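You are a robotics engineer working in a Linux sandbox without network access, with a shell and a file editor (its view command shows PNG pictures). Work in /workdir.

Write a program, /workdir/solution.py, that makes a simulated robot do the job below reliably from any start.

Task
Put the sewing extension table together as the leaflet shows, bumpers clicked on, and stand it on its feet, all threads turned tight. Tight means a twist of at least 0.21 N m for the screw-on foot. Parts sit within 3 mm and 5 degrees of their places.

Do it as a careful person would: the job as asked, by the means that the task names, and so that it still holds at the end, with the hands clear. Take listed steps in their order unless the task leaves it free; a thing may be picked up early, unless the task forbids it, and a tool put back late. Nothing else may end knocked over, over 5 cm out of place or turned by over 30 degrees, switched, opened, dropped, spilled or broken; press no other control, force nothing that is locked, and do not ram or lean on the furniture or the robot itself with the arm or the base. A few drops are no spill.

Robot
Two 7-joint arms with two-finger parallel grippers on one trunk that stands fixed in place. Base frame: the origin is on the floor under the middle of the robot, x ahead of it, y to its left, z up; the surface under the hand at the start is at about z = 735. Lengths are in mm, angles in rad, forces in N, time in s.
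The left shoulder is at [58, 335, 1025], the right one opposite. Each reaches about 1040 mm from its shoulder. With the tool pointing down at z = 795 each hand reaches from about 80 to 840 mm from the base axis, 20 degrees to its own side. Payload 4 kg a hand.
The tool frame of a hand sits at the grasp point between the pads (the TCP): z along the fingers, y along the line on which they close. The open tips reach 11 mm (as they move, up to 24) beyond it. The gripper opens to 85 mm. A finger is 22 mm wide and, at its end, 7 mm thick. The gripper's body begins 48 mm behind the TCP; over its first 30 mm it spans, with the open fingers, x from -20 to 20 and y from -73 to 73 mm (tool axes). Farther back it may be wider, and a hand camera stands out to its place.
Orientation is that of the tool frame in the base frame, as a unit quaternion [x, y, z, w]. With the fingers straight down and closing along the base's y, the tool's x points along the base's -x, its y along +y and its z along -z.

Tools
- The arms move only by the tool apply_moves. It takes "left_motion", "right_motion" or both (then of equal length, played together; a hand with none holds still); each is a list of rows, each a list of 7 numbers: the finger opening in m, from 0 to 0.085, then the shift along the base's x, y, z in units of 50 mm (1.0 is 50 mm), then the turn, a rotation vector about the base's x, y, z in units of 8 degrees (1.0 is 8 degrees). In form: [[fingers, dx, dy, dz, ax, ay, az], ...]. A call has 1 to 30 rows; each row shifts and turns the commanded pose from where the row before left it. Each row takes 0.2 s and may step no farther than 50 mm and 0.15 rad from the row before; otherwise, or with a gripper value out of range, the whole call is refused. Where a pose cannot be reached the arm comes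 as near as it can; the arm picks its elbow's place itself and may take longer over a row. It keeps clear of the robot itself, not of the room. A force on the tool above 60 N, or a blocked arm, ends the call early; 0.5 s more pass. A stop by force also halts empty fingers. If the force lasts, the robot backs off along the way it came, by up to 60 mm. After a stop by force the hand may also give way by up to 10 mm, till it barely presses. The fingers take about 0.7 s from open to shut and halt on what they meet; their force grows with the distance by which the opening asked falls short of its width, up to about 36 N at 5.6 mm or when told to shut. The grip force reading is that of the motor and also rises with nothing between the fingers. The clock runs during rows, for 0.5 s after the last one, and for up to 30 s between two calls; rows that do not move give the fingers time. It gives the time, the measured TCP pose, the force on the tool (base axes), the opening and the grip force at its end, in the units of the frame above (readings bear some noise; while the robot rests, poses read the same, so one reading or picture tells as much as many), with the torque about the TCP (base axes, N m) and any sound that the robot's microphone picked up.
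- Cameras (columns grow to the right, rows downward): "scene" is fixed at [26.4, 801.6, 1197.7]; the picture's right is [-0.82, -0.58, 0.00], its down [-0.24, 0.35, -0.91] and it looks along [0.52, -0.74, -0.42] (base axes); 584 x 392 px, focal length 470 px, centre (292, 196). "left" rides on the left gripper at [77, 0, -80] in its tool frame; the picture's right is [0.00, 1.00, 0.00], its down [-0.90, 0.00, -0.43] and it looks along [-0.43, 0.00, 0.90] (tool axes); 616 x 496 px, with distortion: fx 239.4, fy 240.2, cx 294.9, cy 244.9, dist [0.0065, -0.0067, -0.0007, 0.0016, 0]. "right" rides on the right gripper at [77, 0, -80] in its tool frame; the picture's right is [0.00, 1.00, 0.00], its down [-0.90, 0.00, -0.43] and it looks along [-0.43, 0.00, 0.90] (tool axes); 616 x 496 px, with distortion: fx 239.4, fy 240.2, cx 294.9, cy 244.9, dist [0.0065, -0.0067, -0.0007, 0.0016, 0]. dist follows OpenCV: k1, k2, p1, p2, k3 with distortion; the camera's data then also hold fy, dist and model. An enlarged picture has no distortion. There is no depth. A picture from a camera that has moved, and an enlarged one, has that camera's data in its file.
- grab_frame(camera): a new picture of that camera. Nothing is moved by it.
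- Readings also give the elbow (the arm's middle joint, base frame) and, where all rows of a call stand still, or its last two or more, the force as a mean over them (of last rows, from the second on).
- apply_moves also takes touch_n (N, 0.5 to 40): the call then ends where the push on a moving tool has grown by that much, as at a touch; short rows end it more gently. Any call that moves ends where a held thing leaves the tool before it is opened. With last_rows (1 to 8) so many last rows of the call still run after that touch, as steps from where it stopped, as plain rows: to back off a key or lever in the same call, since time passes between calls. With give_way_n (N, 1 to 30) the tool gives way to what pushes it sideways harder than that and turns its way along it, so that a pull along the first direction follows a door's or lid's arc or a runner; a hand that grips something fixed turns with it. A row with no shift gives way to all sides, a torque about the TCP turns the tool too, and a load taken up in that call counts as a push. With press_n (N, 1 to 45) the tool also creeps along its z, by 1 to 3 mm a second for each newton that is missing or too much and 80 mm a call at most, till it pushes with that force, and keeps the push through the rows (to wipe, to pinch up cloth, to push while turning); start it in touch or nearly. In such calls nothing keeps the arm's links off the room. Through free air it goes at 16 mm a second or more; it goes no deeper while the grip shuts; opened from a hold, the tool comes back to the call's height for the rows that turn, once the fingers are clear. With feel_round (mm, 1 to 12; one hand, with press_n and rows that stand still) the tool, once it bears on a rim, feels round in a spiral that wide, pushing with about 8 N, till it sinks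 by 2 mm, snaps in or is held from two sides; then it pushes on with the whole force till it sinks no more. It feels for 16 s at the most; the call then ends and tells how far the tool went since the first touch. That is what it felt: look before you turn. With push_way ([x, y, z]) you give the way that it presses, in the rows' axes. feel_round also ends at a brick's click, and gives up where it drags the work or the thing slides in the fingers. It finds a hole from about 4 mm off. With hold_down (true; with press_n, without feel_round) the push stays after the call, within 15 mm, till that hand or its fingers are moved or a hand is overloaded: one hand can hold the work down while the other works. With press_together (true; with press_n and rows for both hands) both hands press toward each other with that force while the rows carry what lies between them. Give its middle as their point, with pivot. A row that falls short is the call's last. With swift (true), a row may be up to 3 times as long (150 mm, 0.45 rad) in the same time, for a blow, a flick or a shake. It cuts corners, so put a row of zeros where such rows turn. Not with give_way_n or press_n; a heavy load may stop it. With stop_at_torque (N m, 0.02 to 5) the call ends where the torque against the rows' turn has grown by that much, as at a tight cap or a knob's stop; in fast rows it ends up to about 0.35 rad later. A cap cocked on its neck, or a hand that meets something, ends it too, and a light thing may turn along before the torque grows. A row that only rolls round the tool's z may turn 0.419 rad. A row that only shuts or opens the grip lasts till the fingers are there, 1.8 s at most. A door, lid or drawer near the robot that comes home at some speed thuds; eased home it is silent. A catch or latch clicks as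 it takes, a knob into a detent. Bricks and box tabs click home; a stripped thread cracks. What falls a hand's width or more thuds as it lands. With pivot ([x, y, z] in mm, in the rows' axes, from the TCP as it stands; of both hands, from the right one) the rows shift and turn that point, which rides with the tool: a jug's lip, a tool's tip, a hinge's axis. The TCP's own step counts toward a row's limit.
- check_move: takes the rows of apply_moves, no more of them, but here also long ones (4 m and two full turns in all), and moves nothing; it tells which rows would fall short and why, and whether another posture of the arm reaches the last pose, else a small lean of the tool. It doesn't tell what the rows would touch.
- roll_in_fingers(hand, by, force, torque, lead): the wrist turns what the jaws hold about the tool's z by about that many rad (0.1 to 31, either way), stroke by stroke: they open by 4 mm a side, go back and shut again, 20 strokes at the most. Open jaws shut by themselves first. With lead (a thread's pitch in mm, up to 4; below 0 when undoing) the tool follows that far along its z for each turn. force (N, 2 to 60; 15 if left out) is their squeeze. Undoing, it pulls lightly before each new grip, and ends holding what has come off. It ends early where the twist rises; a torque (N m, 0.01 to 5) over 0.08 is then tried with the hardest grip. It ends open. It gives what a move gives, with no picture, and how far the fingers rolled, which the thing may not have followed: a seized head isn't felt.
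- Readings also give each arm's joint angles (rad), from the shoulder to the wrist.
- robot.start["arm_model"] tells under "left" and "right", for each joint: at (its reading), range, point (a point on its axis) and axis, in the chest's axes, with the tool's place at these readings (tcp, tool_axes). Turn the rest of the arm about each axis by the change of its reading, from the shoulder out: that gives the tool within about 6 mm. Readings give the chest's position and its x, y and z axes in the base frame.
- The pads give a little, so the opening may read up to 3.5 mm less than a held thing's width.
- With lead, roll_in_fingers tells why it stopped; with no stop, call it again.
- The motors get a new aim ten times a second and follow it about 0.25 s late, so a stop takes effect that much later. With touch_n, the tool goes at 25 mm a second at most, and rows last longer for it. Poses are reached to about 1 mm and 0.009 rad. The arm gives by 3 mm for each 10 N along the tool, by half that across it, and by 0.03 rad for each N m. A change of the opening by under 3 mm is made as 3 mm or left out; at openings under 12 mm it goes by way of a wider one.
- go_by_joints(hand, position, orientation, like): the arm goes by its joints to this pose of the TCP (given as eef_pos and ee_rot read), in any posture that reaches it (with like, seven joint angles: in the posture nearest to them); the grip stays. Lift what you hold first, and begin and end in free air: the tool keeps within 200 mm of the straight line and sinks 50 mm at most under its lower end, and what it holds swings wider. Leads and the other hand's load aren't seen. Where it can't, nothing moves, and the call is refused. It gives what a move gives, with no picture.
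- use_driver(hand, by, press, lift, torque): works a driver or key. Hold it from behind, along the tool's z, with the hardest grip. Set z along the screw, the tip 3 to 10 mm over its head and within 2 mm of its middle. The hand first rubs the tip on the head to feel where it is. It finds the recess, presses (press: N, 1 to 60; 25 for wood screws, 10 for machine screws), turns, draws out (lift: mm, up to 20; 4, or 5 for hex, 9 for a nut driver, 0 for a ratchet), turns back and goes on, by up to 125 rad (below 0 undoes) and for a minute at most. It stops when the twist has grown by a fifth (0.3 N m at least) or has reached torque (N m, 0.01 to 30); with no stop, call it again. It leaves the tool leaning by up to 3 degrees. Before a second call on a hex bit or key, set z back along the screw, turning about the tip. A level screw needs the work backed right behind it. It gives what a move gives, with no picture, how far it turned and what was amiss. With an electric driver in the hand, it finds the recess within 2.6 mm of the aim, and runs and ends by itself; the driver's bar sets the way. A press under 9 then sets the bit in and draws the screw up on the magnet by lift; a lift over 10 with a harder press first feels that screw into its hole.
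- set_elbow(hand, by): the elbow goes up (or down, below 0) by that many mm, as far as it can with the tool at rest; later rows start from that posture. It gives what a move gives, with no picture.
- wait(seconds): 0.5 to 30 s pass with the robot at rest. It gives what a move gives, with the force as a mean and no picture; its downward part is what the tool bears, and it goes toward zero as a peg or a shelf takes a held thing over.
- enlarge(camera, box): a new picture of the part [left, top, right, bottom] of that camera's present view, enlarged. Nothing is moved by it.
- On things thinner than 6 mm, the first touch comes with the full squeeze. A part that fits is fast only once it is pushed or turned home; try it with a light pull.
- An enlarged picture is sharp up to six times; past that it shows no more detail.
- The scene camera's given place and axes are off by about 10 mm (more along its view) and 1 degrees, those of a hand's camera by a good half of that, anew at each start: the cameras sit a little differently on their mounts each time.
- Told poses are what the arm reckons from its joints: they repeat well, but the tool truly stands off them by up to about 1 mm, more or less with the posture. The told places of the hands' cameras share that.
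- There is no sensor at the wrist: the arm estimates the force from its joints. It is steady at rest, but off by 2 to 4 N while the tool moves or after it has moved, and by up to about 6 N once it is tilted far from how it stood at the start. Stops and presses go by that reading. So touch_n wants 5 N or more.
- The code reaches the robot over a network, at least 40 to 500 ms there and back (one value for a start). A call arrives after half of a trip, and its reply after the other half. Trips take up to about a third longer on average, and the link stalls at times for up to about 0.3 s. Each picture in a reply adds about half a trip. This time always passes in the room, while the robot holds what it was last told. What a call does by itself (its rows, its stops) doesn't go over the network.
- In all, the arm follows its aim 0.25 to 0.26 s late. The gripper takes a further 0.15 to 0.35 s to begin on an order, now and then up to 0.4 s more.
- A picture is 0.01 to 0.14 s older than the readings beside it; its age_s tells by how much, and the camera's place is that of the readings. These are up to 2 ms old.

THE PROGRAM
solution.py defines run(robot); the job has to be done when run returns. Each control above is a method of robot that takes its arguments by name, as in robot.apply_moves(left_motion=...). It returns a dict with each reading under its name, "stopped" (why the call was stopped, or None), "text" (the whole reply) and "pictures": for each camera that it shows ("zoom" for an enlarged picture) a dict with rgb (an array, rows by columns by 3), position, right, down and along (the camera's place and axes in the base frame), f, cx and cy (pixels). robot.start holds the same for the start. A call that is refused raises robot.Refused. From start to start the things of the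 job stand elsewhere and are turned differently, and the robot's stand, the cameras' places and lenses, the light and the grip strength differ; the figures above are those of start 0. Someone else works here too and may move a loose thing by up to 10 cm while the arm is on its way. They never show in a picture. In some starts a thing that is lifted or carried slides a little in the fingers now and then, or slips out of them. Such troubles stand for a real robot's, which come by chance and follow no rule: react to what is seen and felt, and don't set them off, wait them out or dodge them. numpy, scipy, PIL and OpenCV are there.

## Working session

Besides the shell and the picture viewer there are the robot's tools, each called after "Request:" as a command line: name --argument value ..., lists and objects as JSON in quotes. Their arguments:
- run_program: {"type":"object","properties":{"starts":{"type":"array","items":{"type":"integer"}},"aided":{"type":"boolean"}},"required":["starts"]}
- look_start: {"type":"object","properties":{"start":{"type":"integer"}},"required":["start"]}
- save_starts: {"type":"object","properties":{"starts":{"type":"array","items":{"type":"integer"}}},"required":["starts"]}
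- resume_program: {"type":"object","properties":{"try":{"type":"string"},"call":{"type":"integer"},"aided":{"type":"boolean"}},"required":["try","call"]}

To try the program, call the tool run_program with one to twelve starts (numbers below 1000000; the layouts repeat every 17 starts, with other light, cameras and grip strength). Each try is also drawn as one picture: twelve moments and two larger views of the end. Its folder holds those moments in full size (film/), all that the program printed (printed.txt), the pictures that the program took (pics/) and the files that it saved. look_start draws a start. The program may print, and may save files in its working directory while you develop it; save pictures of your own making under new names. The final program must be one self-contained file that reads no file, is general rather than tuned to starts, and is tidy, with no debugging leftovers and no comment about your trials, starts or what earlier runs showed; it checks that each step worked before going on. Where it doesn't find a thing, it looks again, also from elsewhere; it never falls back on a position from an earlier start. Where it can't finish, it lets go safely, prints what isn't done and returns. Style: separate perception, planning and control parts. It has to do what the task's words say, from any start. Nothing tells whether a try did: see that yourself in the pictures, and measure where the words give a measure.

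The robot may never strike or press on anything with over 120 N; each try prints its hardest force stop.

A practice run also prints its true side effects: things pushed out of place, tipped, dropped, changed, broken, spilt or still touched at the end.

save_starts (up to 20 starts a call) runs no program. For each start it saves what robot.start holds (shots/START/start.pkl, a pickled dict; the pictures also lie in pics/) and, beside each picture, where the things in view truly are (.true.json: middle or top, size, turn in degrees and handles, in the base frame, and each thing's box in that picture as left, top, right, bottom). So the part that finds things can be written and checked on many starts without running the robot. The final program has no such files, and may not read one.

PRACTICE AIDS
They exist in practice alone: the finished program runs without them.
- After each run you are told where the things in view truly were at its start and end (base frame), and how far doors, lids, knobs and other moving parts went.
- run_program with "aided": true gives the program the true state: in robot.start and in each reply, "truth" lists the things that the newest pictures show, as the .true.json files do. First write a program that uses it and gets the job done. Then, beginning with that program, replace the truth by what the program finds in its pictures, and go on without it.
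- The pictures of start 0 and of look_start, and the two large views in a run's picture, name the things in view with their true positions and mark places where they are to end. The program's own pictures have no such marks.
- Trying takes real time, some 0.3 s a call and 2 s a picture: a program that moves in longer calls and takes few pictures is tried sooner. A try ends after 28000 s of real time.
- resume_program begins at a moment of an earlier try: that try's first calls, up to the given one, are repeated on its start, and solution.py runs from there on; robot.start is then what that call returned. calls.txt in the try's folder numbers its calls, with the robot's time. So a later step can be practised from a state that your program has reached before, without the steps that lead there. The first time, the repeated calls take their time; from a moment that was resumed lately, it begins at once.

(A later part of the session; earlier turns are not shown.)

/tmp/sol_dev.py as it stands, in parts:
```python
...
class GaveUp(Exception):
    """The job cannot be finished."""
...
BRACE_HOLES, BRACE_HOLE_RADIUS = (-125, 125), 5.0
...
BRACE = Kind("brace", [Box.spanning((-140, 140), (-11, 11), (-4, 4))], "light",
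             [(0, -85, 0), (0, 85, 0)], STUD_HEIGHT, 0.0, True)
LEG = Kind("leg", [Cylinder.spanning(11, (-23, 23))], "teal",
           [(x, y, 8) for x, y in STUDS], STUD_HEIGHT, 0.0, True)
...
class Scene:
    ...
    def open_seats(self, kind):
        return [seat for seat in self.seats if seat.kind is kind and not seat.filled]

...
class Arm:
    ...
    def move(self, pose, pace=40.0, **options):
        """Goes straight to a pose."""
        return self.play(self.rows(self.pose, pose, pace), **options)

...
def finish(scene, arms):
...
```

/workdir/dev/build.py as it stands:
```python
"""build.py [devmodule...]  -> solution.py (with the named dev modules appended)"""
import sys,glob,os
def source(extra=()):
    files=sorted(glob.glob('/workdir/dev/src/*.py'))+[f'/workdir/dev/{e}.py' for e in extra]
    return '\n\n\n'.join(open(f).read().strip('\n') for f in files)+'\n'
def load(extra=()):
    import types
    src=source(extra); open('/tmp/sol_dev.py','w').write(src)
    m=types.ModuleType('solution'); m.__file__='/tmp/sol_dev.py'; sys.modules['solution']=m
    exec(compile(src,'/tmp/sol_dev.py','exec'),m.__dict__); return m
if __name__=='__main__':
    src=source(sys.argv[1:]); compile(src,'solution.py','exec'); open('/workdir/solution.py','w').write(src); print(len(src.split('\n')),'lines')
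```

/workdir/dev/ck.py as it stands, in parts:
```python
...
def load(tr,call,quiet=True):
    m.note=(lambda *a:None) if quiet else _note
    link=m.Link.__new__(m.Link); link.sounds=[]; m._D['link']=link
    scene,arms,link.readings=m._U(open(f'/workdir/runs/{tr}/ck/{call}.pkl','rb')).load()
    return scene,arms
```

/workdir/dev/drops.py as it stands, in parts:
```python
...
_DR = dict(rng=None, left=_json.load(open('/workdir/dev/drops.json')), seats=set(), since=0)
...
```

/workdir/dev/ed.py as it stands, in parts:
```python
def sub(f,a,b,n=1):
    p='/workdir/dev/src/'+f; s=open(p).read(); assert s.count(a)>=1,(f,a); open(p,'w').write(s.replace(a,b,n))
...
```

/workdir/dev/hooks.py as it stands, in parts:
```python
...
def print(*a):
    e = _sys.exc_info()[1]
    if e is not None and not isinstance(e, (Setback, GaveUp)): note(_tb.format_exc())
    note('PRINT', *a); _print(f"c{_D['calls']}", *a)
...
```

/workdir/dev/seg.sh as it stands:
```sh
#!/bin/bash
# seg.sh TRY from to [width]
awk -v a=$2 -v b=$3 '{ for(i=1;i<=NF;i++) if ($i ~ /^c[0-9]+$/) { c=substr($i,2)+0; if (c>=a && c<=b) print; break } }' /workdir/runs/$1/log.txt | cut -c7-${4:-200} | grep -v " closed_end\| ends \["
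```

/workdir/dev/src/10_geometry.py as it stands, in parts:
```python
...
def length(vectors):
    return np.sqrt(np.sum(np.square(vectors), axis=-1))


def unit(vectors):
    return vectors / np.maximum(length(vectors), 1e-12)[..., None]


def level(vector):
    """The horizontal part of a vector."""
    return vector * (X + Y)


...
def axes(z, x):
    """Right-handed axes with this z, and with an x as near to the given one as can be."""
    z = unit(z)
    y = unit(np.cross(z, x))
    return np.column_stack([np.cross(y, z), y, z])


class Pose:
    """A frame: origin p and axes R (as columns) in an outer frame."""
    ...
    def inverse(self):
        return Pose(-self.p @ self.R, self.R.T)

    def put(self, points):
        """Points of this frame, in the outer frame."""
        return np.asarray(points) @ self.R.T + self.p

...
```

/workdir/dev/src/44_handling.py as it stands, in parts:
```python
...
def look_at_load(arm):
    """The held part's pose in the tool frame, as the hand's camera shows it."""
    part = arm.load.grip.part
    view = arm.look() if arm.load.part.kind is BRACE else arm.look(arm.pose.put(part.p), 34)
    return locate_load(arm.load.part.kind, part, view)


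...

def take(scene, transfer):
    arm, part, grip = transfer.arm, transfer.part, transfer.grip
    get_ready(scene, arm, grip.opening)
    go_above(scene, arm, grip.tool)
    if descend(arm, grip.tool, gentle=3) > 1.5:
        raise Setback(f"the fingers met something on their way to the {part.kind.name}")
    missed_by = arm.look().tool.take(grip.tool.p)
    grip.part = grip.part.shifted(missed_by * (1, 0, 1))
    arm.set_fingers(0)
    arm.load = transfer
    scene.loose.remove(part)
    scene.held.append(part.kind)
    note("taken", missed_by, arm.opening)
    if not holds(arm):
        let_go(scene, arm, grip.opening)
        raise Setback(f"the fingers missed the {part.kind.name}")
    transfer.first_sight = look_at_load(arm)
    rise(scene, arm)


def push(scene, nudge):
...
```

```bash
cd /workdir && python3 - <<'EOF'
import sys; sys.path.insert(0,'dev')
from ed import *
sub('44_handling.py','''def take(scene, transfer):''','''def level_brace(arm):
    """Raises a sloping brace's lower end straight up till it is level, lest a hole of it jam on a stud."""
    brace = arm.pose @ arm.load.grip.part
    low, high = sorted((brace.put(x * X) for x in BRACE_HOLES), key=lambda hole: hole[2])
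    if high[2] - low[2] > 10:
        middle = level(low) + length(high - low) / 2 * unit(level(high - low)) + (high[2] + 8) * Z
        arm.move(Pose(middle, axes(Z, brace.x)) @ arm.load.grip.part.inverse(), pace=3)


def take(scene, transfer):''')
sub('44_handling.py','''    transfer.first_sight = look_at_load(arm)
    rise''','''    transfer.first_sight = look_at_load(arm)
    if part.kind is BRACE:
        level_brace(arm)
    rise''')
EOF
sed -n 73,110p dev/hooks.py; cat dev/do_go.py; grep -n "def axes" -A8 dev/src/10_geometry.py; sed -n '294,300p' runs/031_start316/calls.txt; ls runs/031_start316/ck | sort -n | tr '\n' ' '; grep -c REFUSED runs/031_start316/log.txt; dev/seg.sh 031_start315 600 670 | grep -v "line up\|CHECKP\| top <" | cut -c1-170
```

```text
_run = run
def run(robot):
    _D['aided'] = 'truth' in robot.start
    try:
        if 'arm_model' in robot.start and not robot.start.get('t'): return _run(robot)
        cfg = _json.load(open('/workdir/dev/resume.json'))
        _D['link'] = Link(robot); _D['calls'] = cfg['call']; _D['aided'] = cfg.get('aided')
        scene, arms, _ = _U(open(f"/workdir/runs/{cfg['try']}/ck/{cfg.get('ck', cfg['call'])}.pkl", 'rb')).load()
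        if cfg.get('do'): globals().update(scene=scene, arms=arms, robot=robot); exec(open(cfg['do']).read(), globals()); return
        try: finish(scene, arms)
        except (GaveUp, Setback) as e: print('Not done:', e)
    except Exception:
        note(_tb.format_exc()); raise
    finally: note('END')
_DR['left']={'bumper':0,'brace':0,'leg':4,'foot':4}
look_round(scene, arms)
try: finish(scene, arms)
except GaveUp as e: print('Ended:', e)
50:def axes(z, x):
51-    """Right-handed axes with this z, and with an x as near to the given one as can be."""
52-    z = unit(z)
53-    y = unit(np.cross(z, x))
54-    return np.column_stack([np.cross(y, z), y, z])
55-
56-
57-class Pose:
58-    """A frame: origin p and axes R (as columns) in an outer frame."""
294 610.4 s go_by_joints
295 610.5 s grab_frame
296 613.0 s go_by_joints
297 615.2 s go_by_joints
298 637.6 s apply_moves
299 641.7 s go_by_joints
300 641.8 s grab_frame
65.pkl 78.pkl 106.pkl 119.pkl 123.pkl 135.pkl 141.pkl 154.pkl 169.pkl 183.pkl 200.pkl 215.pkl 250.pkl 263.pkl 298.pkl 311.pkl 315.pkl 355.pkl 368.pkl 386.pkl 398.pkl 409.pkl 421.pkl 450.pkl 463.pkl 472.pkl 503.pkl 515.pkl 527.pkl 539.pkl 571.pkl 584.pkl 589.pkl 602.pkl 634.pkl 647.pkl 666.pkl 689.pkl 722.pkl 735.pkl 747.pkl 761.pkl 775.pkl 790.pkl 825.pkl 838.pkl 871.pkl 886.pkl 918.pkl 931.pkl 945.pkl 959.pkl 963.pkl 976.pkl 981.pkl 994.pkl 1002.pkl 1031.pkl 1043.pkl 1059.pkl 1072.pkl 1087.pkl 1101.pkl 1117.pkl 1
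1120.8 c600 v200   stopped apply_moves stopped in row 6 (left hand): the force on the tool changed by as much as was asked; the commanded pose now li
1120.8 c600 v200 probe [0.  0.7 0. ] -0.30 [0.73 1.5  0.3 ]
1124.7 c603 v200   stopped apply_moves stopped in row 7 (left hand): the force on the tool changed by as much as was asked; the commanded pose now li
1124.7 c603 v200 probe [-0.7  0.   0. ] -0.20 [-0.77  0.3   0.2 ]
1128.7 c606 v200   stopped apply_moves stopped in row 7 (left hand): the force on the tool changed by as much as was asked; the commanded pose now li
1128.7 c606 v200 probe [-0.  -0.7  0. ] -0.40 [ 1.03 -0.6   0.4 ]
1132.6 c609 v200   stopped apply_moves stopped in row 7 (left hand): the force on the tool changed by as much as was asked; the commanded pose now li
1132.6 c609 v200 probe [1.5 0.  0. ] -0.30 [ 2.13 -0.3   0.3 ]
1136.3 c612 v200   stopped apply_moves stopped in row 7 (left hand): the force on the tool changed by as much as was asked; the commanded pose now li
1136.3 c612 v200 probe [0.94 1.17 0.  ] -0.40 [1.83 1.3  0.4 ]
1140.2 c615 v200   stopped apply_moves stopped in row 7 (left hand): the force on the tool changed by as much as was asked; the commanded pose now li
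1140.2 c615 v200 probe [-0.33  1.46  0.  ] -0.10 [0.23 2.4  0.1 ]
1144.0 c618 v200   stopped apply_moves stopped in row 7 (left hand): the force on the tool changed by as much as was asked; the commanded pose now li
1144.0 c618 v200 probe [-1.35  0.65  0.  ] -0.30 [-0.67  0.7   0.3 ]
1148.0 c621 v200   stopped apply_moves stopped in row 7 (left hand): the force on the tool changed by as much as was asked; the commanded pose now li
1148.0 c621 v200 probe [-1.35 -0.65  0.  ] -0.30 [-0.77 -0.6   0.3 ]
1152.0 c624 v200   stopped apply_moves stopped in row 7 (left hand): the force on the tool changed by as much as was asked; the commanded pose now li
1152.0 c624 v200 probe [-0.33 -1.46  0.  ] -0.30 [-0.27 -1.6   0.3 ]
1155.9 c627 v200   stopped apply_moves stopped in row 8 (left hand): the force on the tool changed by as much as was asked; the commanded pose now li
1155.9 c627 v200 probe [ 0.94 -1.17  0.  ] -0.30 [ 1.73 -0.8   0.3 ]
1157.2 c628 v200   stopped apply_moves stopped in row 1 (left hand): the force on the tool changed by as much as was asked; the commanded pose now li
1158.8 c629 v200   stopped apply_moves stopped in row 5 (left hand): the force on the tool changed by as much as was asked; the commanded pose now li
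1158.8 c629 v200 probe [0. 0. 0.] 0.00 [ 1.53 -0.7   0.  ]
1162.7 c632 v200   stopped apply_moves stopped in row 7 (left hand): the force on the tool changed by as much as was asked; the commanded pose now li
1162.7 c632 v200 probe [0. 0. 0.] -0.10 [ 0.63 -0.1   0.1 ]
1166.6 c635 v200   stopped apply_moves stopped in row 7 (left hand): the force on the tool changed by as much as was asked; the commanded pose now li
1166.6 c635 v200 probe [0.7 0.  0. ] -0.30 [ 1.63 -0.1   0.3 ]
1170.4 c638 v200   stopped apply_moves stopped in row 7 (left hand): the force on the tool changed by as much as was asked; the commanded pose now li
1170.4 c638 v200 probe [0.  0.7 0. ] -0.30 [0.93 1.1  0.3 ]
1174.4 c641 v200   stopped apply_moves stopped in row 7 (left hand): the force on the tool changed by as much as was asked; the commanded pose now li
1174.4 c641 v200 probe [-0.7  0.   0. ] -0.20 [0.03 0.6  0.2 ]
1178.1 c644 v200   stopped apply_moves stopped in row 7 (left hand): the force on the tool changed by as much as was asked; the commanded pose now li
1178.1 c644 v200 probe [-0.  -0.7  0. ] -0.10 [0.83 0.1  0.1 ]
1182.0 c647 v200   stopped apply_moves stopped in row 7 (left hand): the force on the tool changed by as much as was asked; the commanded pose now li
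1182.0 c647 v200 probe [1.5 0.  0. ] -0.40 [2.33 0.4  0.4 ]
1185.8 c650 v200   stopped apply_moves stopped in row 7 (left hand): the force on the tool changed by as much as was asked; the commanded pose now li
1185.8 c650 v200 probe [0.94 1.17 0.  ] -0.30 [1.53 0.8  0.3 ]
1189.7 c653 v200   stopped apply_moves stopped in row 7 (left hand): the force on the tool changed by as much as was asked; the commanded pose now li
1189.7 c653 v200 probe [-0.33  1.46  0.  ] -0.30 [-0.27  1.7   0.3 ]
1193.4 c656 v200 probe [-1.35  0.65  0.  ] -0.20 [-1.57  1.5   0.2 ]
1196.9 c659 v200   stopped apply_moves stopped in row 5 (left hand): the force on the tool changed by as much as was asked; the commanded pose now li
1196.9 c659 v200 probe [-1.35 -0.65  0.  ] -0.30 [-1.27 -0.8   0.3 ]
1200.7 c662 v200   stopped apply_moves stopped in row 7 (left hand): the force on the tool changed by as much as was asked; the commanded pose now li
1200.7 c662 v200 probe [-0.33 -1.46  0.  ] -0.30 [ 0.13 -1.6   0.3 ]
1204.7 c665 v200   stopped apply_moves stopped in row 7 (left hand): the force on the tool changed by as much as was asked; the commanded pose now li
1204.7 c665 v200 probe [ 0.94 -1.17  0.  ] -0.40 [ 1.63 -1.2   0.4 ]
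1204.7 c665 v200 PRINT Trying again: the leg did not go on.
```

```bash
cd /workdir && dev/seg.sh 031_start315 470 730 | grep -v "stopped\|CHECKP" | awk '/probe/{n++; if(n>4 && n<36) next} {print}' | cut -c1-190 | head -70
```

```text
 909.6 c470 v171 examine P[529.69 108.9  766.86] z[0.01 0.   1.  ] yaw -0.00 moved [-0.68 -0.83  0.84]
 917.0 c474 v172 taken [ 0.75  0.2  -0.37] 20.30
 917.0 c475 v173 in hand <[ 0.33  0.28 20.04] tilt [-0.03 -1.01] m1.00 c5.8 n32 d2.55>
 921.5 c477 v173 DROP leg transit P[511.35 162.59 871.67] z[-0. -0.  1.] yaw -29.55 seat [472.68 270.59 780.29]
 922.8 c478 v173   text heard: thud
 925.9 c480 v173   sounds ['heard: thud'] 0.00
 925.9 c480 v173 PRINT Trying again: the leg slipped out of the fingers.
 975.9 c511 v185 top <[392.8  142.22 749.43] tilt [ 0. -0.] m0.98 c21.2 n1962 d0.13> [ 0.01 -0.05  0.14] -0.05
 975.9 c511 v185 list_loose_parts leg[401. -86. 767.] leg[530.  14. 767.] leg[408.  40. 754.] leg[574. 221. 755.] foot[548. 473. 752.] foot[482. 403. 753.] foot[ 527. -125.  753.] foot[ 334.
 975.9 c511 v185 plan_next left leg P[573.62 220.75 754.72] z[ 0.99 -0.13 -0.  ] yaw -3.61 shift [-125.   85.   31.] tool P[563.91 221.98 767.25] z[ 0.61 -0.08 -0.79] yaw -7.21 slack 8.0
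 998.5 c518 v188 examine P[574.13 219.87 750.31] z[-0.95  0.14  0.27] yaw -6.97 moved [ 0.51 -0.89 -4.42]
1012.0 c522 v189 taken [0.5  1.43 0.5 ] 20.30
1012.0 c523 v190 in hand <[-0.03  0.26 15.69] tilt [-0.03 36.57] m0.90 c3.9 n37 d0.87>
1030.0 c529 v190 plan_next left leg P[403.61 490.92 765.42] z[0. 0. 1.] yaw 2.10 direct [-125.   85.   31.] tool P[403.61 490.92 785.32] z[ 0.  0. -1.] yaw 15.00 slack 8.0
1036.3 c535 v193 examine P[403.83 490.58 766.47] z[ 0.01 -0.    1.  ] yaw 0.00 moved [ 0.22 -0.33  1.05]
1043.7 c539 v194 taken [ 0.41  0.35 -0.26] 21.50
1043.7 c540 v195 in hand <[-0.09  0.26 19.8 ] tilt [-0.01 -0.55] m1.00 c6.2 n36 d2.39>
1050.2 c543 v196 top <[392.27 142.5  749.32] tilt [0. 0.] m1.00 c25.5 n154 d0.24> [-0.53  0.28  0.42] -0.05
1052.6 c545 v197 top <[392.19 142.51 749.47] tilt [0. 0.] m1.00 c27.3 n123 d0.23> [-0.08  0.01  0.15] -0.00
1052.6 c545 v197 line up 0.62 [-0.07 -0.38  0.31]
1053.7 c547 v198 top <[391.94 142.29 749.59] tilt [-0.  0.] m1.00 c27.6 n123 d0.23> [-0.25 -0.23  0.12] -0.02
1053.7 c547 v198 line up 0.61 [-0.33 -0.41  0.24]
1054.8 c549 v199 top <[391.88 142.25 749.47] tilt [-0. -0.] m1.00 c27.7 n123 d0.23> [-0.06 -0.04 -0.11] -0.01
1054.8 c549 v199 line up 0.36 [-0.01  0.12 -0.01]
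1054.8 c550 v200 in hand <[-0.21  0.3  19.93] tilt [-0.02 -0.33] m1.00 c3.7 n36 d2.42>
1054.8 c550 v200 slide 0.10
1057.5 c551 v200 probe [0. 0. 0.] 6.31 [-0.27  0.1  -6.31]
1060.8 c553 v200 probe [0. 0. 0.] 0.00 [0.33 0.1  0.  ]
1064.6 c556 v200 probe [0. 0. 0.] 0.20 [ 0.53  0.4  -0.2 ]
1068.6 c559 v200 probe [0.7 0.  0. ] 0.10 [ 1.73 -0.3  -0.1 ]
1189.7 c653 v200 probe [-0.33  1.46  0.  ] -0.30 [-0.27  1.7   0.3 ]
1193.4 c656 v200 probe [-1.35  0.65  0.  ] -0.20 [-1.57  1.5   0.2 ]
1196.9 c659 v200 probe [-1.35 -0.65  0.  ] -0.30 [-1.27 -0.8   0.3 ]
1200.7 c662 v200 probe [-0.33 -1.46  0.  ] -0.30 [ 0.13 -1.6   0.3 ]
1204.7 c665 v200 probe [ 0.94 -1.17  0.  ] -0.40 [ 1.63 -1.2   0.4 ]
1204.7 c665 v200 PRINT Trying again: the leg did not go on.
1248.3 c696 v212 top <[393.21 140.5  749.43] tilt [-0. -0.] m0.99 c21.5 n1886 d0.13> [ 1.33 -1.75 -0.04] 0.29
1248.3 c696 v212 list_loose_parts leg[401. -86. 767.] leg[530.  14. 767.] leg[409.  40. 754.] foot[548. 473. 753.] foot[ 527. -126.  753.] foot[481. 401. 752.] foot[ 334. -207.  753.]
1248.3 c696 v212 seat leg <[302.9  261.71 780.43] tilt [ 0. -0.] m0.00 c0.0 n1 d10.00> [ 0. -0. -0.]
1248.3 c696 v212 seat leg <[472.35 269.32 782.02] tilt [-0.02  0.01] m0.92 c5.0 n339 d0.41> [-0.29 -0.37  1.59]
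1248.3 c696 v212 plan_next right leg P[408.6   40.27 754.36] z[-0.99 -0.14 -0.  ] yaw 161.66 shift [-125.  -85.   31.] tool P[399.98  39.01 771.76] z[ 0.51  0.07 -0.86] yaw -171.69 slack 8.0
1264.3 c703 v215 examine P[408.56  39.65 753.9 ] z[-0.99 -0.14  0.  ] yaw 6.21 moved [-0.04 -0.62 -0.46]
1276.9 c707 v216 taken [-0.35  0.45 -0.18] 20.30
1276.9 c708 v217 in hand <[ 1.83  0.06 18.62] tilt [  0.01 -58.1 ] m1.00 c6.2 n31 d2.52>
1294.5 c714 v217 plan_next left leg P[530.04  14.28 765.64] z[-0.   -0.01  1.  ] yaw -0.00 direct [125.  85.  31.] tool P[530.04  14.28 785.54] z[ 0.  0. -1.] yaw 180.00 slack 8.0
1306.8 c723 v220 examine P[529.27  14.23 766.14] z[-0.01  0.    1.  ] yaw 0.00 moved [-0.77 -0.05  0.5 ]
1314.3 c727 v221 taken [-0.82  1.1  -0.57] 22.00
1314.3 c728 v222 in hand <[-1.36  0.19 20.06] tilt [-0.01 -0.33] m0.72 c2.2 n26 d2.49>
```

```bash
cd /workdir && cat > dev/do_brace.py <<'EOF'
_DR['left']={'bumper':0,'brace':0,'leg':0,'foot':0}
for s in scene.seats:
    if not hasattr(s,'slides'): s.slides=0
_ns=next_step
def next_step(scene,arms):
    if not scene.open_seats(BRACE) and len(scene.open_seats(LEG))<4: raise GaveUp('enough')
    return _ns(scene,arms)
try: finish(scene, arms)
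except GaveUp as e: print('Ended:', e)
EOF
echo '{"try":"031_start316","call":297,"ck":298,"do":"/workdir/dev/do_brace.py"}' > dev/resume.json; python3 dev/build.py hooks drops
```

```text
2936 lines
```

Request:
resume_program --try "031_start316" --call 297

```text
start 316: the program ran to its end; ended at 765 s after 107 calls; force stops 0; side effects: none; picture: runs/032_start316/film.png
truly, at the start (base frame, mm): extension table top middle [480.0, 150.0, 778.0], turned -90.0 degrees; table brace middle [480.0, 355.0, 748.0], turned -1.0 degrees; table brace middle [327.0, 71.0, 748.0], turned -84.0 degrees; table leg middle [618.0, 572.0, 758.0], turned 107.0 degrees; table leg middle [679.0, 10.0, 745.0], turned -98.0 degrees; table leg middle [378.0, 478.0, 767.0], turned -119.0 degrees; table leg middle [396.0, -201.0, 767.0], turned -126.0 degrees; red bumper middle [573.0, 582.0, 743.0], turned -90.0 degrees; screw-on foot middle [406.0, 573.0, 744.0], turned 13.0 degrees; screw-on foot middle [439.0, -129.0, 753.0], turned 67.0 degrees; screw-on foot middle [509.0, 523.0, 753.0], turned -30.0 degrees; screw-on foot middle [554.0, -231.0, 753.0], turned 45.0 degrees; assembly board middle [480.0, 150.0, 739.0], turned -90.0 degrees
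truly, at the end (base frame, mm): extension table top middle [480.0, 150.0, 778.0], turned -90.0 degrees; table brace middle [395.0, 150.0, 754.0], turned -90.0 degrees; table brace middle [565.0, 151.0, 754.0], turned -90.0 degrees; table leg middle [395.0, 275.0, 781.0], turned -53.0 degrees; table leg middle [679.0, 10.0, 745.0], turned -98.0 degrees; table leg middle [378.0, 478.0, 767.0], turned -119.0 degrees; table leg middle [396.0, -201.0, 767.0], turned -126.0 degrees; red bumper middle [452.0, 112.0, 758.0], turned 42.0 degrees; screw-on foot middle [406.0, 573.0, 744.0], turned 13.0 degrees; screw-on foot middle [439.0, -129.0, 753.0], turned 67.0 degrees; screw-on foot middle [509.0, 523.0, 753.0], turned -29.0 degrees; screw-on foot middle [554.0, -231.0, 753.0], turned 45.0 degrees; assembly board middle [480.0, 150.0, 739.0], turned -90.0 degrees
c404 Ended: enough
```

```bash
cd /workdir
python3 dev/build.py hooks
```

```text
2897 lines
```

Request:
run_program --starts '[400,401,402,403,404,405,406,407,408,409]'

```text
start 400: the program ran to its end; ended at 2013 s after 858 calls; force stops 0; side effects: none; picture: runs/033_start400/film.png
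truly, at the start (base frame, mm): extension table top middle [391.0, 140.0, 778.0], turned -88.0 degrees; table brace middle [253.0, 468.0, 748.0], turned -86.0 degrees; table brace middle [397.0, -65.0, 748.0], turned 3.0 degrees; table leg middle [466.0, 538.0, 767.0], turned 48.0 degrees; table leg middle [530.0, 109.0, 767.0], turned 155.0 degrees; table leg middle [580.0, 521.0, 745.0], turned 87.0 degrees; table leg middle [529.0, 14.0, 767.0], turned 180.0 degrees; red bumper middle [221.0, 215.0, 752.0], turned 74.0 degrees; red bumper middle [346.0, -321.0, 743.0], turned 16.0 degrees; screw-on foot middle [548.0, 472.0, 753.0], turned -87.0 degrees; screw-on foot middle [333.0, -207.0, 753.0], turned 67.0 degrees; screw-on foot middle [482.0, 401.0, 753.0], turned 64.0 degrees; screw-on foot middle [525.0, -126.0, 753.0], turned -96.0 degrees; assembly board middle [391.0, 140.0, 739.0], turned -88.0 degrees; leaflet middle [720.0, 74.0, 868.0], turned -81.0 degrees
truly, at the end (base frame, mm): extension table top middle [362.0, 329.0, 788.0], turned -178.0 degrees; table brace middle [358.0, 414.0, 812.0], turned -178.0 degrees; table leg middle [483.0, 419.0, 785.0], turned 75.0 degrees; table leg middle [233.0, 409.0, 785.0], turned -93.0 degrees; table leg middle [490.0, 248.0, 785.0], turned -64.0 degrees; table leg middle [239.0, 239.0, 785.0], turned -116.0 degrees; screw-on foot middle [483.0, 419.0, 753.0], turned 58.0 degrees; screw-on foot middle [240.0, 239.0, 753.0], turned -156.0 degrees; screw-on foot middle [233.0, 409.0, 753.0], turned -54.0 degrees; screw-on foot middle [490.0, 249.0, 753.0], turned -136.0 degrees
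c858 Done: the table is put together and stands on its feet.

start 401: the program ran to its end; ended at 2055 s after 843 calls; force stops 0; side effects: none; picture: runs/033_start401/film.png
truly, at the start (base frame, mm): extension table top middle [480.0, 150.0, 778.0], turned -90.0 degrees; table brace middle [480.0, 355.0, 748.0], turned -1.0 degrees; table brace middle [327.0, 71.0, 748.0], turned -84.0 degrees; table leg middle [618.0, 572.0, 758.0], turned 107.0 degrees; table leg middle [679.0, 11.0, 745.0], turned -98.0 degrees; table leg middle [378.0, 478.0, 767.0], turned -119.0 degrees; table leg middle [396.0, -201.0, 767.0], turned -126.0 degrees; red bumper middle [573.0, 582.0, 743.0], turned -90.0 degrees; red bumper middle [636.0, -289.0, 743.0], turned 42.0 degrees; screw-on foot middle [406.0, 573.0, 744.0], turned 13.0 degrees; screw-on foot middle [439.0, -129.0, 753.0], turned 67.0 degrees; screw-on foot middle [509.0, 523.0, 753.0], turned -29.0 degrees; screw-on foot middle [554.0, -231.0, 753.0], turned 45.0 degrees; assembly board middle [480.0, 150.0, 739.0], turned -90.0 degrees
truly, at the end (base frame, mm): extension table top middle [460.0, 281.0, 788.0], turned -180.0 degrees; table brace middle [460.0, 366.0, 812.0], turned -180.0 degrees; table leg middle [335.0, 366.0, 785.0], turned 26.0 degrees; screw-on foot middle [585.0, 196.0, 753.0], turned -156.0 degrees; screw-on foot middle [335.0, 366.0, 753.0], turned 25.0 degrees; screw-on foot middle [335.0, 196.0, 753.0], turned 82.0 degrees
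c843 Done: the table is put together and stands on its feet.

start 402: the program ran to its end; ended at 1904 s after 895 calls; force stops 0; side effects: none; picture: runs/033_start402/film.png
truly, at the start (base frame, mm): extension table top middle [470.0, 39.0, 778.0], turned -89.0 degrees; table brace middle [367.0, 399.0, 748.0], turned 96.0 degrees; table brace middle [473.0, -166.0, 748.0], turned 2.0 degrees; table leg middle [425.0, 473.0, 758.0], turned 161.0 degrees; table leg middle [580.0, -349.0, 767.0], turned -156.0 degrees; table leg middle [609.0, 50.0, 767.0], turned -78.0 degrees; table leg middle [593.0, -309.0, 767.0], turned 91.0 degrees; red bumper middle [543.0, 322.0, 752.0], turned 9.0 degrees; red bumper middle [577.0, -218.0, 752.0], turned -128.0 degrees; screw-on foot middle [609.0, 394.0, 753.0], turned 41.0 degrees; screw-on foot middle [345.0, -325.0, 753.0], turned -164.0 degrees; screw-on foot middle [537.0, 269.0, 753.0], turned 64.0 degrees; screw-on foot middle [309.0, -60.0, 753.0], turned -87.0 degrees; assembly board middle [470.0, 39.0, 739.0], turned -89.0 degrees
truly, at the end (base frame, mm): extension table top middle [470.0, 42.0, 778.0], turned -90.0 degrees; table brace middle [555.0, 42.0, 754.0], turned 90.0 degrees; table brace middle [385.0, 41.0, 754.0], turned -90.0 degrees; table leg middle [554.0, 167.0, 781.0], turned 131.0 degrees; table leg middle [386.0, -84.0, 781.0], turned -172.0 degrees; table leg middle [384.0, 166.0, 781.0], turned 24.0 degrees; table leg middle [555.0, -83.0, 781.0], turned 122.0 degrees; red bumper middle [498.0, 4.0, 758.0], turned -81.0 degrees; red bumper middle [442.0, 4.0, 758.0], turned -105.0 degrees; screw-on foot middle [386.0, -84.0, 818.0], turned -59.0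 degrees; screw-on foot middle [449.0, -319.0, 753.0], turned 93.0 degrees; screw-on foot middle [554.0, 167.0, 818.0], turned 14.0 degrees; screw-on foot middle [384.0, 166.0, 818.0], turned -27.0 degrees
c108 Trying again: the fingers missed the bumper.
c308 Trying again: the leg slid in the fingers.
c471 Trying again: the left hand was stopped on its way: stopped (left hand): the held thing left the tool; the commanded pose is now the measured one.
c555 Trying again: the right hand was stopped on its way: stopped (right hand): the held thing left the tool; the commanded pose is now the measured one.
c596 Trying again: the fingers met something on their way to the foot.
c638 Trying again: the fingers met something on their way to the foot.
c680 Trying again: the fingers met something on their way to the foot.
c722 Trying again: the right hand was stopped on its way: stopped (right hand): the arm was blocked; the commanded pose is now the measured one.
c764 Trying again: the fingers met something on their way to the foot.
c807 Trying again: the fingers met something on their way to the foot.
c811 Trying again: the right hand was stopped on its way: stopped (right hand): the arm was blocked; the commanded pose is now the measured one.
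c852 Trying again: the fingers met something on their way to the foot.
c893 Trying again: the right hand was stopped on its way: stopped (right hand): the arm was blocked; the commanded pose is now the measured one.
c893 Giving up: too many setbacks, the last being that the right hand was stopped on its way: stopped (right hand): the arm was blocked; the commanded pose is now the measured one.
c895 Not done: foot not fitted (1 of 4); foot not driven home (3 of 4); the table does not stand on its feet.

start 403: the program ran to its end; ended at 2325 s after 977 calls; force stops 0; side effects: none; picture: runs/033_start403/film.png
truly, at the start (base frame, mm): extension table top middle [434.0, 51.0, 778.0], turned -91.0 degrees; table brace middle [436.0, 256.0, 748.0], turned -2.0 degrees; table brace middle [433.0, -154.0, 748.0], turned 0.0 degrees; table leg middle [484.0, 326.0, 767.0], turned 66.0 degrees; table leg middle [276.0, -8.0, 767.0], turned -102.0 degrees; table leg middle [591.0, 154.0, 767.0], turned -68.0 degrees; table leg middle [507.0, -383.0, 745.0], turned -1.0 degrees; red bumper middle [274.0, 331.0, 752.0], turned -91.0 degrees; red bumper middle [477.0, -193.0, 752.0], turned -116.0 degrees; screw-on foot middle [321.0, 307.0, 753.0], turned 113.0 degrees; screw-on foot middle [581.0, -41.0, 753.0], turned -24.0 degrees; screw-on foot middle [419.0, 433.0, 753.0], turned 32.0 degrees; screw-on foot middle [423.0, -355.0, 750.0], turned 61.0 degrees; assembly board middle [434.0, 51.0, 739.0], turned -91.0 degrees; leaflet middle [786.0, 14.0, 868.0], turned -73.0 degrees
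truly, at the end (base frame, mm): extension table top middle [415.0, 291.0, 788.0], turned -179.0 degrees; table brace middle [414.0, 376.0, 812.0], turned 1.0 degrees; table leg middle [291.0, 204.0, 785.0], turned 105.0 degrees; table leg middle [541.0, 207.0, 785.0], turned 132.0 degrees; table leg middle [289.0, 374.0, 785.0], turned 131.0 degrees; screw-on foot middle [291.0, 204.0, 753.0], turned -106.0 degrees; screw-on foot middle [541.0, 207.0, 753.0], turned -143.0 degrees; screw-on foot middle [289.0, 374.0, 753.0], turned 178.0 degrees
c212 Trying again: the leg slid in the fingers.
c359 Trying again: the right hand was stopped on its way: stopped (right hand): the held thing left the tool; the commanded pose is now the measured one.
c977 Done: the table is put together and stands on its feet.

start 404: the program ran to its end; ended at 1799 s after 862 calls; force stops 0; side effects: none; picture: runs/033_start404/film.png
truly, at the start (base frame, mm): extension table top middle [596.0, 105.0, 778.0], turned 81.0 degrees; table brace middle [367.0, 467.0, 748.0], turned -87.0 degrees; table brace middle [368.0, 23.0, 748.0], turned 92.0 degrees; table leg middle [589.0, 345.0, 767.0], turned 168.0 degrees; table leg middle [586.0, -245.0, 767.0], turned 60.0 degrees; table leg middle [479.0, 522.0, 767.0], turned -98.0 degrees; table leg middle [603.0, -169.0, 767.0], turned 80.0 degrees; red bumper middle [709.0, 325.0, 744.0], turned 88.0 degrees; red bumper middle [533.0, -237.0, 752.0], turned 24.0 degrees; screw-on foot middle [377.0, 232.0, 753.0], turned -136.0 degrees; screw-on foot middle [660.0, -247.0, 753.0], turned 98.0 degrees; screw-on foot middle [669.0, 412.0, 753.0], turned 76.0 degrees; screw-on foot middle [554.0, -169.0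, 753.0], turned 81.0 degrees; assembly board middle [530.0, 150.0, 739.0], turned -90.0 degrees
truly, at the end (base frame, mm): extension table top middle [545.0, 394.0, 788.0], turned 1.0 degrees; table brace middle [547.0, 310.0, 812.0], turned 1.0 degrees; table leg middle [670.0, 311.0, 785.0], turned -85.0 degrees; table leg middle [419.0, 478.0, 785.0], turned -53.0 degrees; table leg middle [669.0, 481.0, 785.0], turned -120.0 degrees; table leg middle [421.0, 308.0, 785.0], turned -14.0 degrees; screw-on foot middle [669.0, 481.0, 753.0], turned 74.0 degrees; screw-on foot middle [421.0, 308.0, 753.0], turned 137.0 degrees; screw-on foot middle [671.0, 311.0, 753.0], turned -114.0 degrees; screw-on foot middle [419.0, 478.0, 753.0], turned 75.0 degrees
c862 Done: the table is put together and stands on its feet.

start 405: the program ran to its end; ended at 1836 s after 884 calls; force stops 0; side effects: none; picture: runs/033_start405/film.png
truly, at the start (base frame, mm): extension table top middle [480.0, 100.0, 778.0], turned -90.0 degrees; table brace middle [431.0, 339.0, 748.0], turned 179.0 degrees; table brace middle [480.0, -105.0, 748.0], turned 1.0 degrees; table leg middle [322.0, 448.0, 767.0], turned -123.0 degrees; table leg middle [418.0, -248.0, 767.0], turned 34.0 degrees; table leg middle [636.0, 254.0, 767.0], turned 67.0 degrees; table leg middle [343.0, -148.0, 767.0], turned 53.0 degrees; red bumper middle [512.0, 487.0, 752.0], turned -47.0 degrees; red bumper middle [621.0, -330.0, 743.0], turned -61.0 degrees; screw-on foot middle [335.0, 192.0, 753.0], turned 78.0 degrees; screw-on foot middle [635.0, 96.0, 753.0], turned -48.0 degrees; screw-on foot middle [549.0, 399.0, 753.0], turned 35.0 degrees; screw-on foot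 middle [328.0, -20.0, 753.0], turned 28.0 degrees; assembly board middle [480.0, 100.0, 739.0], turned -90.0 degrees
truly, at the end (base frame, mm): extension table top middle [456.0, 289.0, 788.0], turned -179.0 degrees; table brace middle [454.0, 375.0, 812.0], turned -179.0 degrees; table leg middle [582.0, 206.0, 785.0], turned -159.0 degrees; table leg middle [330.0, 374.0, 785.0], turned 38.0 degrees; table leg middle [579.0, 376.0, 785.0], turned 23.0 degrees; table leg middle [332.0, 202.0, 785.0], turned -97.0 degrees; screw-on foot middle [330.0, 373.0, 753.0], turned 136.0 degrees; screw-on foot middle [580.0, 376.0, 753.0], turned -24.0 degrees; screw-on foot middle [332.0, 203.0, 753.0], turned -35.0 degrees; screw-on foot middle [582.0, 206.0, 753.0], turned -126.0 degrees
c116 Trying again: the fingers missed the bumper.
c884 Done: the table is put together and stands on its feet.

start 406: the program ran to its end; ended at 2562 s after 1086 calls; force stops 0; side effects: none; picture: runs/033_start406/film.png
truly, at the start (base frame, mm): extension table top middle [541.0, -38.0, 778.0], turned -91.0 degrees; table brace middle [544.0, 167.0, 748.0], turned -2.0 degrees; table brace middle [494.0, -249.0, 748.0], turned 7.0 degrees; table leg middle [551.0, 246.0, 767.0], turned 177.0 degrees; table leg middle [703.0, -351.0, 767.0], turned -152.0 degrees; table leg middle [705.0, 102.0, 767.0], turned 35.0 degrees; table leg middle [393.0, -324.0, 767.0], turned 23.0 degrees; red bumper middle [590.0, 281.0, 752.0], turned 98.0 degrees; red bumper middle [668.0, -245.0, 752.0], turned 105.0 degrees; screw-on foot middle [366.0, 113.0, 750.0], turned 113.0 degrees; screw-on foot middle [391.0, -182.0, 753.0], turned 32.0 degrees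; screw-on foot middle [438.0, 323.0, 753.0], turned 70.0 degrees; screw-on foot middle [458.0, -402.0, 753.0], turned -52.0 degrees; assembly board middle [541.0, -38.0, 739.0], turned -91.0 degrees
truly, at the end (base frame, mm): extension table top middle [562.0, 238.0, 788.0], turned -1.0 degrees; table brace middle [561.0, 153.0, 812.0], turned 180.0 degrees; table leg middle [439.0, 325.0, 785.0], turned 46.0 degrees; table leg middle [688.0, 321.0, 785.0], turned 76.0 degrees; table leg middle [437.0, 154.0, 785.0], turned -54.0 degrees; table leg middle [686.0, 151.0, 785.0], turned -121.0 degrees; screw-on foot middle [436.0, 154.0, 753.0], turned 76.0 degrees; screw-on foot middle [686.0, 151.0, 753.0], turned 25.0 degrees; screw-on foot middle [439.0, 324.0, 753.0], turned 152.0 degrees; screw-on foot middle [688.0, 321.0, 753.0], turned 127.0 degrees
c110 Trying again: the fingers missed the bumper.
c226 Trying again: the brace slipped out of the fingers.
c333 Trying again: the leg slid in the fingers.
c411 Trying again: the right hand was stopped on its way: stopped (right hand): the held thing left the tool; the commanded pose is now the measured one.
c512 Trying again: the foot slid in the fingers.
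c1086 Done: the table is put together and stands on its feet.

start 407: the program ran to its end; ended at 1977 s after 966 calls; force stops 0; side effects: none; picture: runs/033_start407/film.png
truly, at the start (base frame, mm): extension table top middle [439.0, 57.0, 778.0], turned -90.0 degrees; table brace middle [440.0, 262.0, 748.0], turned -1.0 degrees; table brace middle [596.0, -14.0, 748.0], turned -98.0 degrees; table leg middle [484.0, 387.0, 767.0], turned -40.0 degrees; table leg middle [578.0, -201.0, 767.0], turned -172.0 degrees; table leg middle [604.0, 301.0, 767.0], turned -115.0 degrees; table leg middle [344.0, -182.0, 767.0], turned -120.0 degrees; red bumper middle [605.0, 455.0, 752.0], turned 59.0 degrees; red bumper middle [352.0, -292.0, 752.0], turned -118.0 degrees; screw-on foot middle [545.0, 340.0, 753.0], turned 144.0 degrees; screw-on foot middle [614.0, -306.0, 750.0], turned 28.0 degrees; screw-on foot middle [273.0, 173.0, 753.0], turned 36.0 degrees; screw-on foot middle [399.0, -332.0, 753.0], turned 136.0 degrees; assembly board middle [439.0, 57.0, 739.0], turned -90.0 degrees; leaflet middle [797.0, 17.0, 868.0], turned -76.0 degrees
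truly, at the end (base frame, mm): extension table top middle [420.0, 250.0, 788.0], turned 180.0 degrees; table brace middle [419.0, 334.0, 812.0], turned 0.0 degrees; table leg middle [546.0, 164.0, 785.0], turned 103.0 degrees; table leg middle [294.0, 335.0, 785.0], turned -115.0 degrees; table leg middle [295.0, 164.0, 785.0], turned 154.0 degrees; screw-on foot middle [545.0, 165.0, 753.0], turned 21.0 degrees; screw-on foot middle [295.0, 335.0, 753.0], turned 168.0 degrees; screw-on foot middle [295.0, 165.0, 753.0], turned 120.0 degrees
c262 Trying again: the leg slipped out of the fingers.
c385 Trying again: the fingers missed the foot.
c966 Done: the table is put together and stands on its feet.

start 408: the program ran to its end; ended at 1996 s after 861 calls; force stops 0; side effects: none; picture: runs/033_start408/film.png
truly, at the start (base frame, mm): extension table top middle [530.0, 50.0, 778.0], turned -90.0 degrees; table brace middle [711.0, 239.0, 745.0], turned -84.0 degrees; table brace middle [530.0, -155.0, 748.0], turned 1.0 degrees; table leg middle [555.0, 341.0, 767.0], turned 58.0 degrees; table leg middle [450.0, -229.0, 767.0], turned -110.0 degrees; table leg middle [473.0, 247.0, 767.0], turned 11.0 degrees; table leg middle [398.0, -301.0, 767.0], turned 149.0 degrees; red bumper middle [394.0, 473.0, 743.0], turned 176.0 degrees; red bumper middle [542.0, -326.0, 752.0], turned 128.0 degrees; screw-on foot middle [377.0, 367.0, 753.0], turned 148.0 degrees; screw-on foot middle [489.0, -389.0, 744.0], turned 76.0 degrees; screw-on foot middle [672.0, 410.0, 753.0], turned 88.0 degrees; screw-on foot middle [709.0, -134.0, 750.0], turned 46.0 degrees; assembly board middle [530.0, 50.0, 739.0], turned -90.0 degrees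; leaflet middle [880.0, -45.0, 868.0], turned -84.0 degrees
truly, at the end (base frame, mm): extension table top middle [509.0, 289.0, 788.0], turned -180.0 degrees; table brace middle [508.0, 374.0, 812.0], turned 0.0 degrees; table leg middle [634.0, 205.0, 785.0], turned -13.0 degrees; table leg middle [384.0, 203.0, 785.0], turned -144.0 degrees; table leg middle [383.0, 373.0, 785.0], turned -90.0 degrees; red bumper middle [471.0, 317.0, 807.0], turned 4.0 degrees; screw-on foot middle [384.0, 203.0, 753.0], turned 169.0 degrees; screw-on foot middle [634.0, 204.0, 753.0], turned -104.0 degrees; screw-on foot middle [383.0, 373.0, 753.0], turned 147.0 degrees
c861 Done: the table is put together and stands on its feet.

start 409: the program ran to its end; ended at 1889 s after 868 calls; force stops 0; side effects: none; picture: runs/033_start409/film.png
truly, at the start (base frame, mm): extension table top middle [533.0, 55.0, 778.0], turned -91.0 degrees; table brace middle [535.0, 260.0, 748.0], turned -2.0 degrees; table brace middle [531.0, -150.0, 748.0], turned 0.0 degrees; table leg middle [703.0, 125.0, 767.0], turned 151.0 degrees; table leg middle [433.0, -278.0, 767.0], turned 67.0 degrees; table leg middle [687.0, 317.0, 767.0], turned 141.0 degrees; table leg middle [636.0, -326.0, 767.0], turned 124.0 degrees; red bumper middle [353.0, 267.0, 744.0], turned -89.0 degrees; red bumper middle [538.0, -343.0, 752.0], turned -131.0 degrees; screw-on foot middle [494.0, 407.0, 753.0], turned 62.0 degrees; screw-on foot middle [569.0, -246.0, 753.0], turned 109.0 degrees; screw-on foot middle [685.0, 483.0, 744.0], turned 23.0 degrees; screw-on foot middle [585.0, -383.0, 744.0], turned -177.0 degrees; assembly board middle [533.0, 55.0, 739.0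], turned -91.0 degrees; leaflet middle [854.0, 50.0, 868.0], turned -88.0 degrees
truly, at the end (base frame, mm): extension table top middle [514.0, 247.0, 788.0], turned 179.0 degrees; table brace middle [514.0, 333.0, 812.0], turned -1.0 degrees; table leg middle [638.0, 161.0, 785.0], turned -136.0 degrees; table leg middle [390.0, 334.0, 785.0], turned 6.0 degrees; table leg middle [639.0, 331.0, 785.0], turned -53.0 degrees; table leg middle [389.0, 163.0, 785.0], turned -35.0 degrees; red bumper middle [476.0, 275.0, 807.0], turned -97.0 degrees; red bumper middle [476.0, 219.0, 807.0], turned -124.0 degrees; screw-on foot middle [640.0, 331.0, 753.0], turned -81.0 degrees; screw-on foot middle [390.0, 333.0, 753.0], turned 52.0 degrees; screw-on foot middle [638.0, 161.0, 753.0], turned -42.0 degrees; screw-on foot middle [388.0, 163.0, 753.0], turned 68.0 degrees
c868 Done: the table is put together and stands on its feet.
```

```bash
cd /workdir; dev/seg.sh 033_start402 540 730 | grep -v "line up" | cut -c1-200; ls runs/033_start402/film
```

```text
1138.9 c540 v214 seat foot <[384.66 165.92 817.72] tilt [ 0.   -0.01] m0.83 c9.4 n40 d0.72> [-0.03  0.05  4.46]
1138.9 c540 v214 CHECKPOINT xxooooooooo.
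1138.9 c540 v214 plan_next right foot P[ 344.06 -326.96  754.05] z[0. 0. 1.] yaw 0.00 direct [125.  85.  63.] tool P[ 344.06 -326.96  770.72] z[ 0.  0. -1.] yaw 105.00 slack 8.0
1154.9 c548 v217 examine P[ 344.08 -326.12  753.25] z[0. 0. 1.] yaw 0.00 moved [ 0.02  0.84 -0.8 ]
1165.6 c552 v218 taken [ 0.27  0.06 -0.03] 28.90
1165.6 c553 v219 in hand <[-1.59 -0.02 20.45] tilt [-0.    0.04] m0.92 c4.7 n33 d1.24>
1169.1 c554 v219 CHECKPOINT xxooooooooo.
1172.1 c555 v219   stopped go_by_joints stopped (right hand): the held thing left the tool; the commanded pose is now the measured one
1172.1 c555 v219   text heard: thud
1172.1 c555 v219 PRINT Trying again: the right hand was stopped on its way: stopped (right hand): the held thing left the tool; the commanded pose is now the measured one.
1232.6 c586 v231 top <[470.11  40.48 749.55] tilt [ 0. -0.] m0.87 c10.9 n2272 d0.14> [-0.18 -0.88 -0.13] -0.09
1232.6 c586 v231 list_loose_parts foot[ 449. -320.  753.]
1232.6 c586 v231 CHECKPOINT xxooooooooo.
1232.6 c586 v231 plan_next right foot P[ 448.71 -320.24  752.9 ] z[0. 0. 1.] yaw 0.00 direct [125.  85.  63.] tool P[ 448.71 -320.24  769.57] z[ 0.  0. -1.] yaw 105.00 slack 8.0
1245.6 c593 v234 examine P[ 448.48 -319.54  752.46] z[-0.  0. -1.] yaw 0.00 moved [-0.23  0.7  -0.44]
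1262.1 c596 v234   stopped apply_moves stopped in row 4 (right hand): the arm was blocked; the commanded pose is now the measured one
1262.1 c596 v234 PRINT Trying again: the fingers met something on their way to the foot.
1269.5 c600 v234   stopped apply_moves stopped in row 2 (right hand): the arm was blocked; the commanded pose is now the measured one
1323.2 c628 v246 top <[469.92  40.49 749.48] tilt [ 0. -0.] m0.88 c11.4 n2289 d0.14> [-0.19  0.01  0.54] 0.02
1323.2 c628 v246 list_loose_parts foot[ 449. -320.  753.]
1323.2 c628 v246 CHECKPOINT xxooooooooo.
1323.2 c628 v246 plan_next right foot P[ 448.83 -320.19  752.76] z[0. 0. 1.] yaw 0.00 direct [125.  85.  63.] tool P[ 448.83 -320.19  769.43] z[ 0.  0. -1.] yaw 105.00 slack 8.0
1336.4 c635 v249 examine P[ 448.37 -319.51  752.42] z[-0.  0. -1.] yaw 0.00 moved [-0.46  0.68 -0.34]
1351.1 c638 v249   stopped apply_moves stopped in row 1 (right hand): the arm was blocked; the commanded pose is now the measured one
1351.1 c638 v249 PRINT Trying again: the fingers met something on their way to the foot.
1411.0 c670 v261 top <[469.91  40.42 749.59] tilt [0. 0.] m0.87 c11.1 n2263 d0.14> [-0.01 -0.07  0.7 ] -0.02
1411.0 c670 v261 list_loose_parts foot[ 449. -320.  753.]
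1411.0 c670 v261 CHECKPOINT xxooooooooo.
1411.0 c670 v261 plan_next right foot P[ 448.89 -320.09  752.89] z[0. 0. 1.] yaw 0.00 direct [125.  85.  63.] tool P[ 448.89 -320.09  769.56] z[ 0.  0. -1.] yaw 105.00 slack 8.0
1424.7 c677 v264 examine P[ 448.35 -319.5   752.55] z[ 0.  0. -1.] yaw -0.00 moved [-0.54  0.6  -0.34]
1440.4 c680 v264   stopped apply_moves stopped in row 3 (right hand): the arm was blocked (forearm on something outside); the commanded pose is now t
1440.4 c680 v264 PRINT Trying again: the fingers met something on their way to the foot.
1447.5 c684 v264   stopped apply_moves stopped in row 2 (right hand): the arm was blocked; the commanded pose is now the measured one
1502.6 c713 v276 top <[470.04  41.11 749.82] tilt [ 0. -0.] m0.92 c12.8 n2360 d0.14> [0.13 0.69 0.8 ] -0.02
1502.6 c713 v276 list_loose_parts foot[ 449. -320.  753.]
1502.6 c713 v276 CHECKPOINT xxooooooooo.
1502.6 c713 v276 plan_next right foot P[ 448.62 -320.05  753.04] z[0. 0. 1.] yaw 0.00 direct [125.  85.  63.] tool P[ 448.62 -320.05  769.71] z[ 0.  0. -1.] yaw 105.00 slack 8.0
1516.3 c720 v279 examine P[ 448.43 -319.54  752.56] z[ 0.  0. -1.] yaw -0.00 moved [-0.19  0.52 -0.48]
1529.6 c722 v279   stopped go_by_joints stopped (right hand): the arm was blocked; the commanded pose is now the measured one
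1529.6 c722 v279 PRINT Trying again: the right hand was stopped on its way: stopped (right hand): the arm was blocked; the commanded pose is now the measured one.
00_0s.png
01_47s.png
02_113s.png
03_175s.png
04_313s.png
05_449s.png
06_687s.png
07_939s.png
08_1169s.png
09_1369s.png
10_1707s.png
11_1904s.png
```

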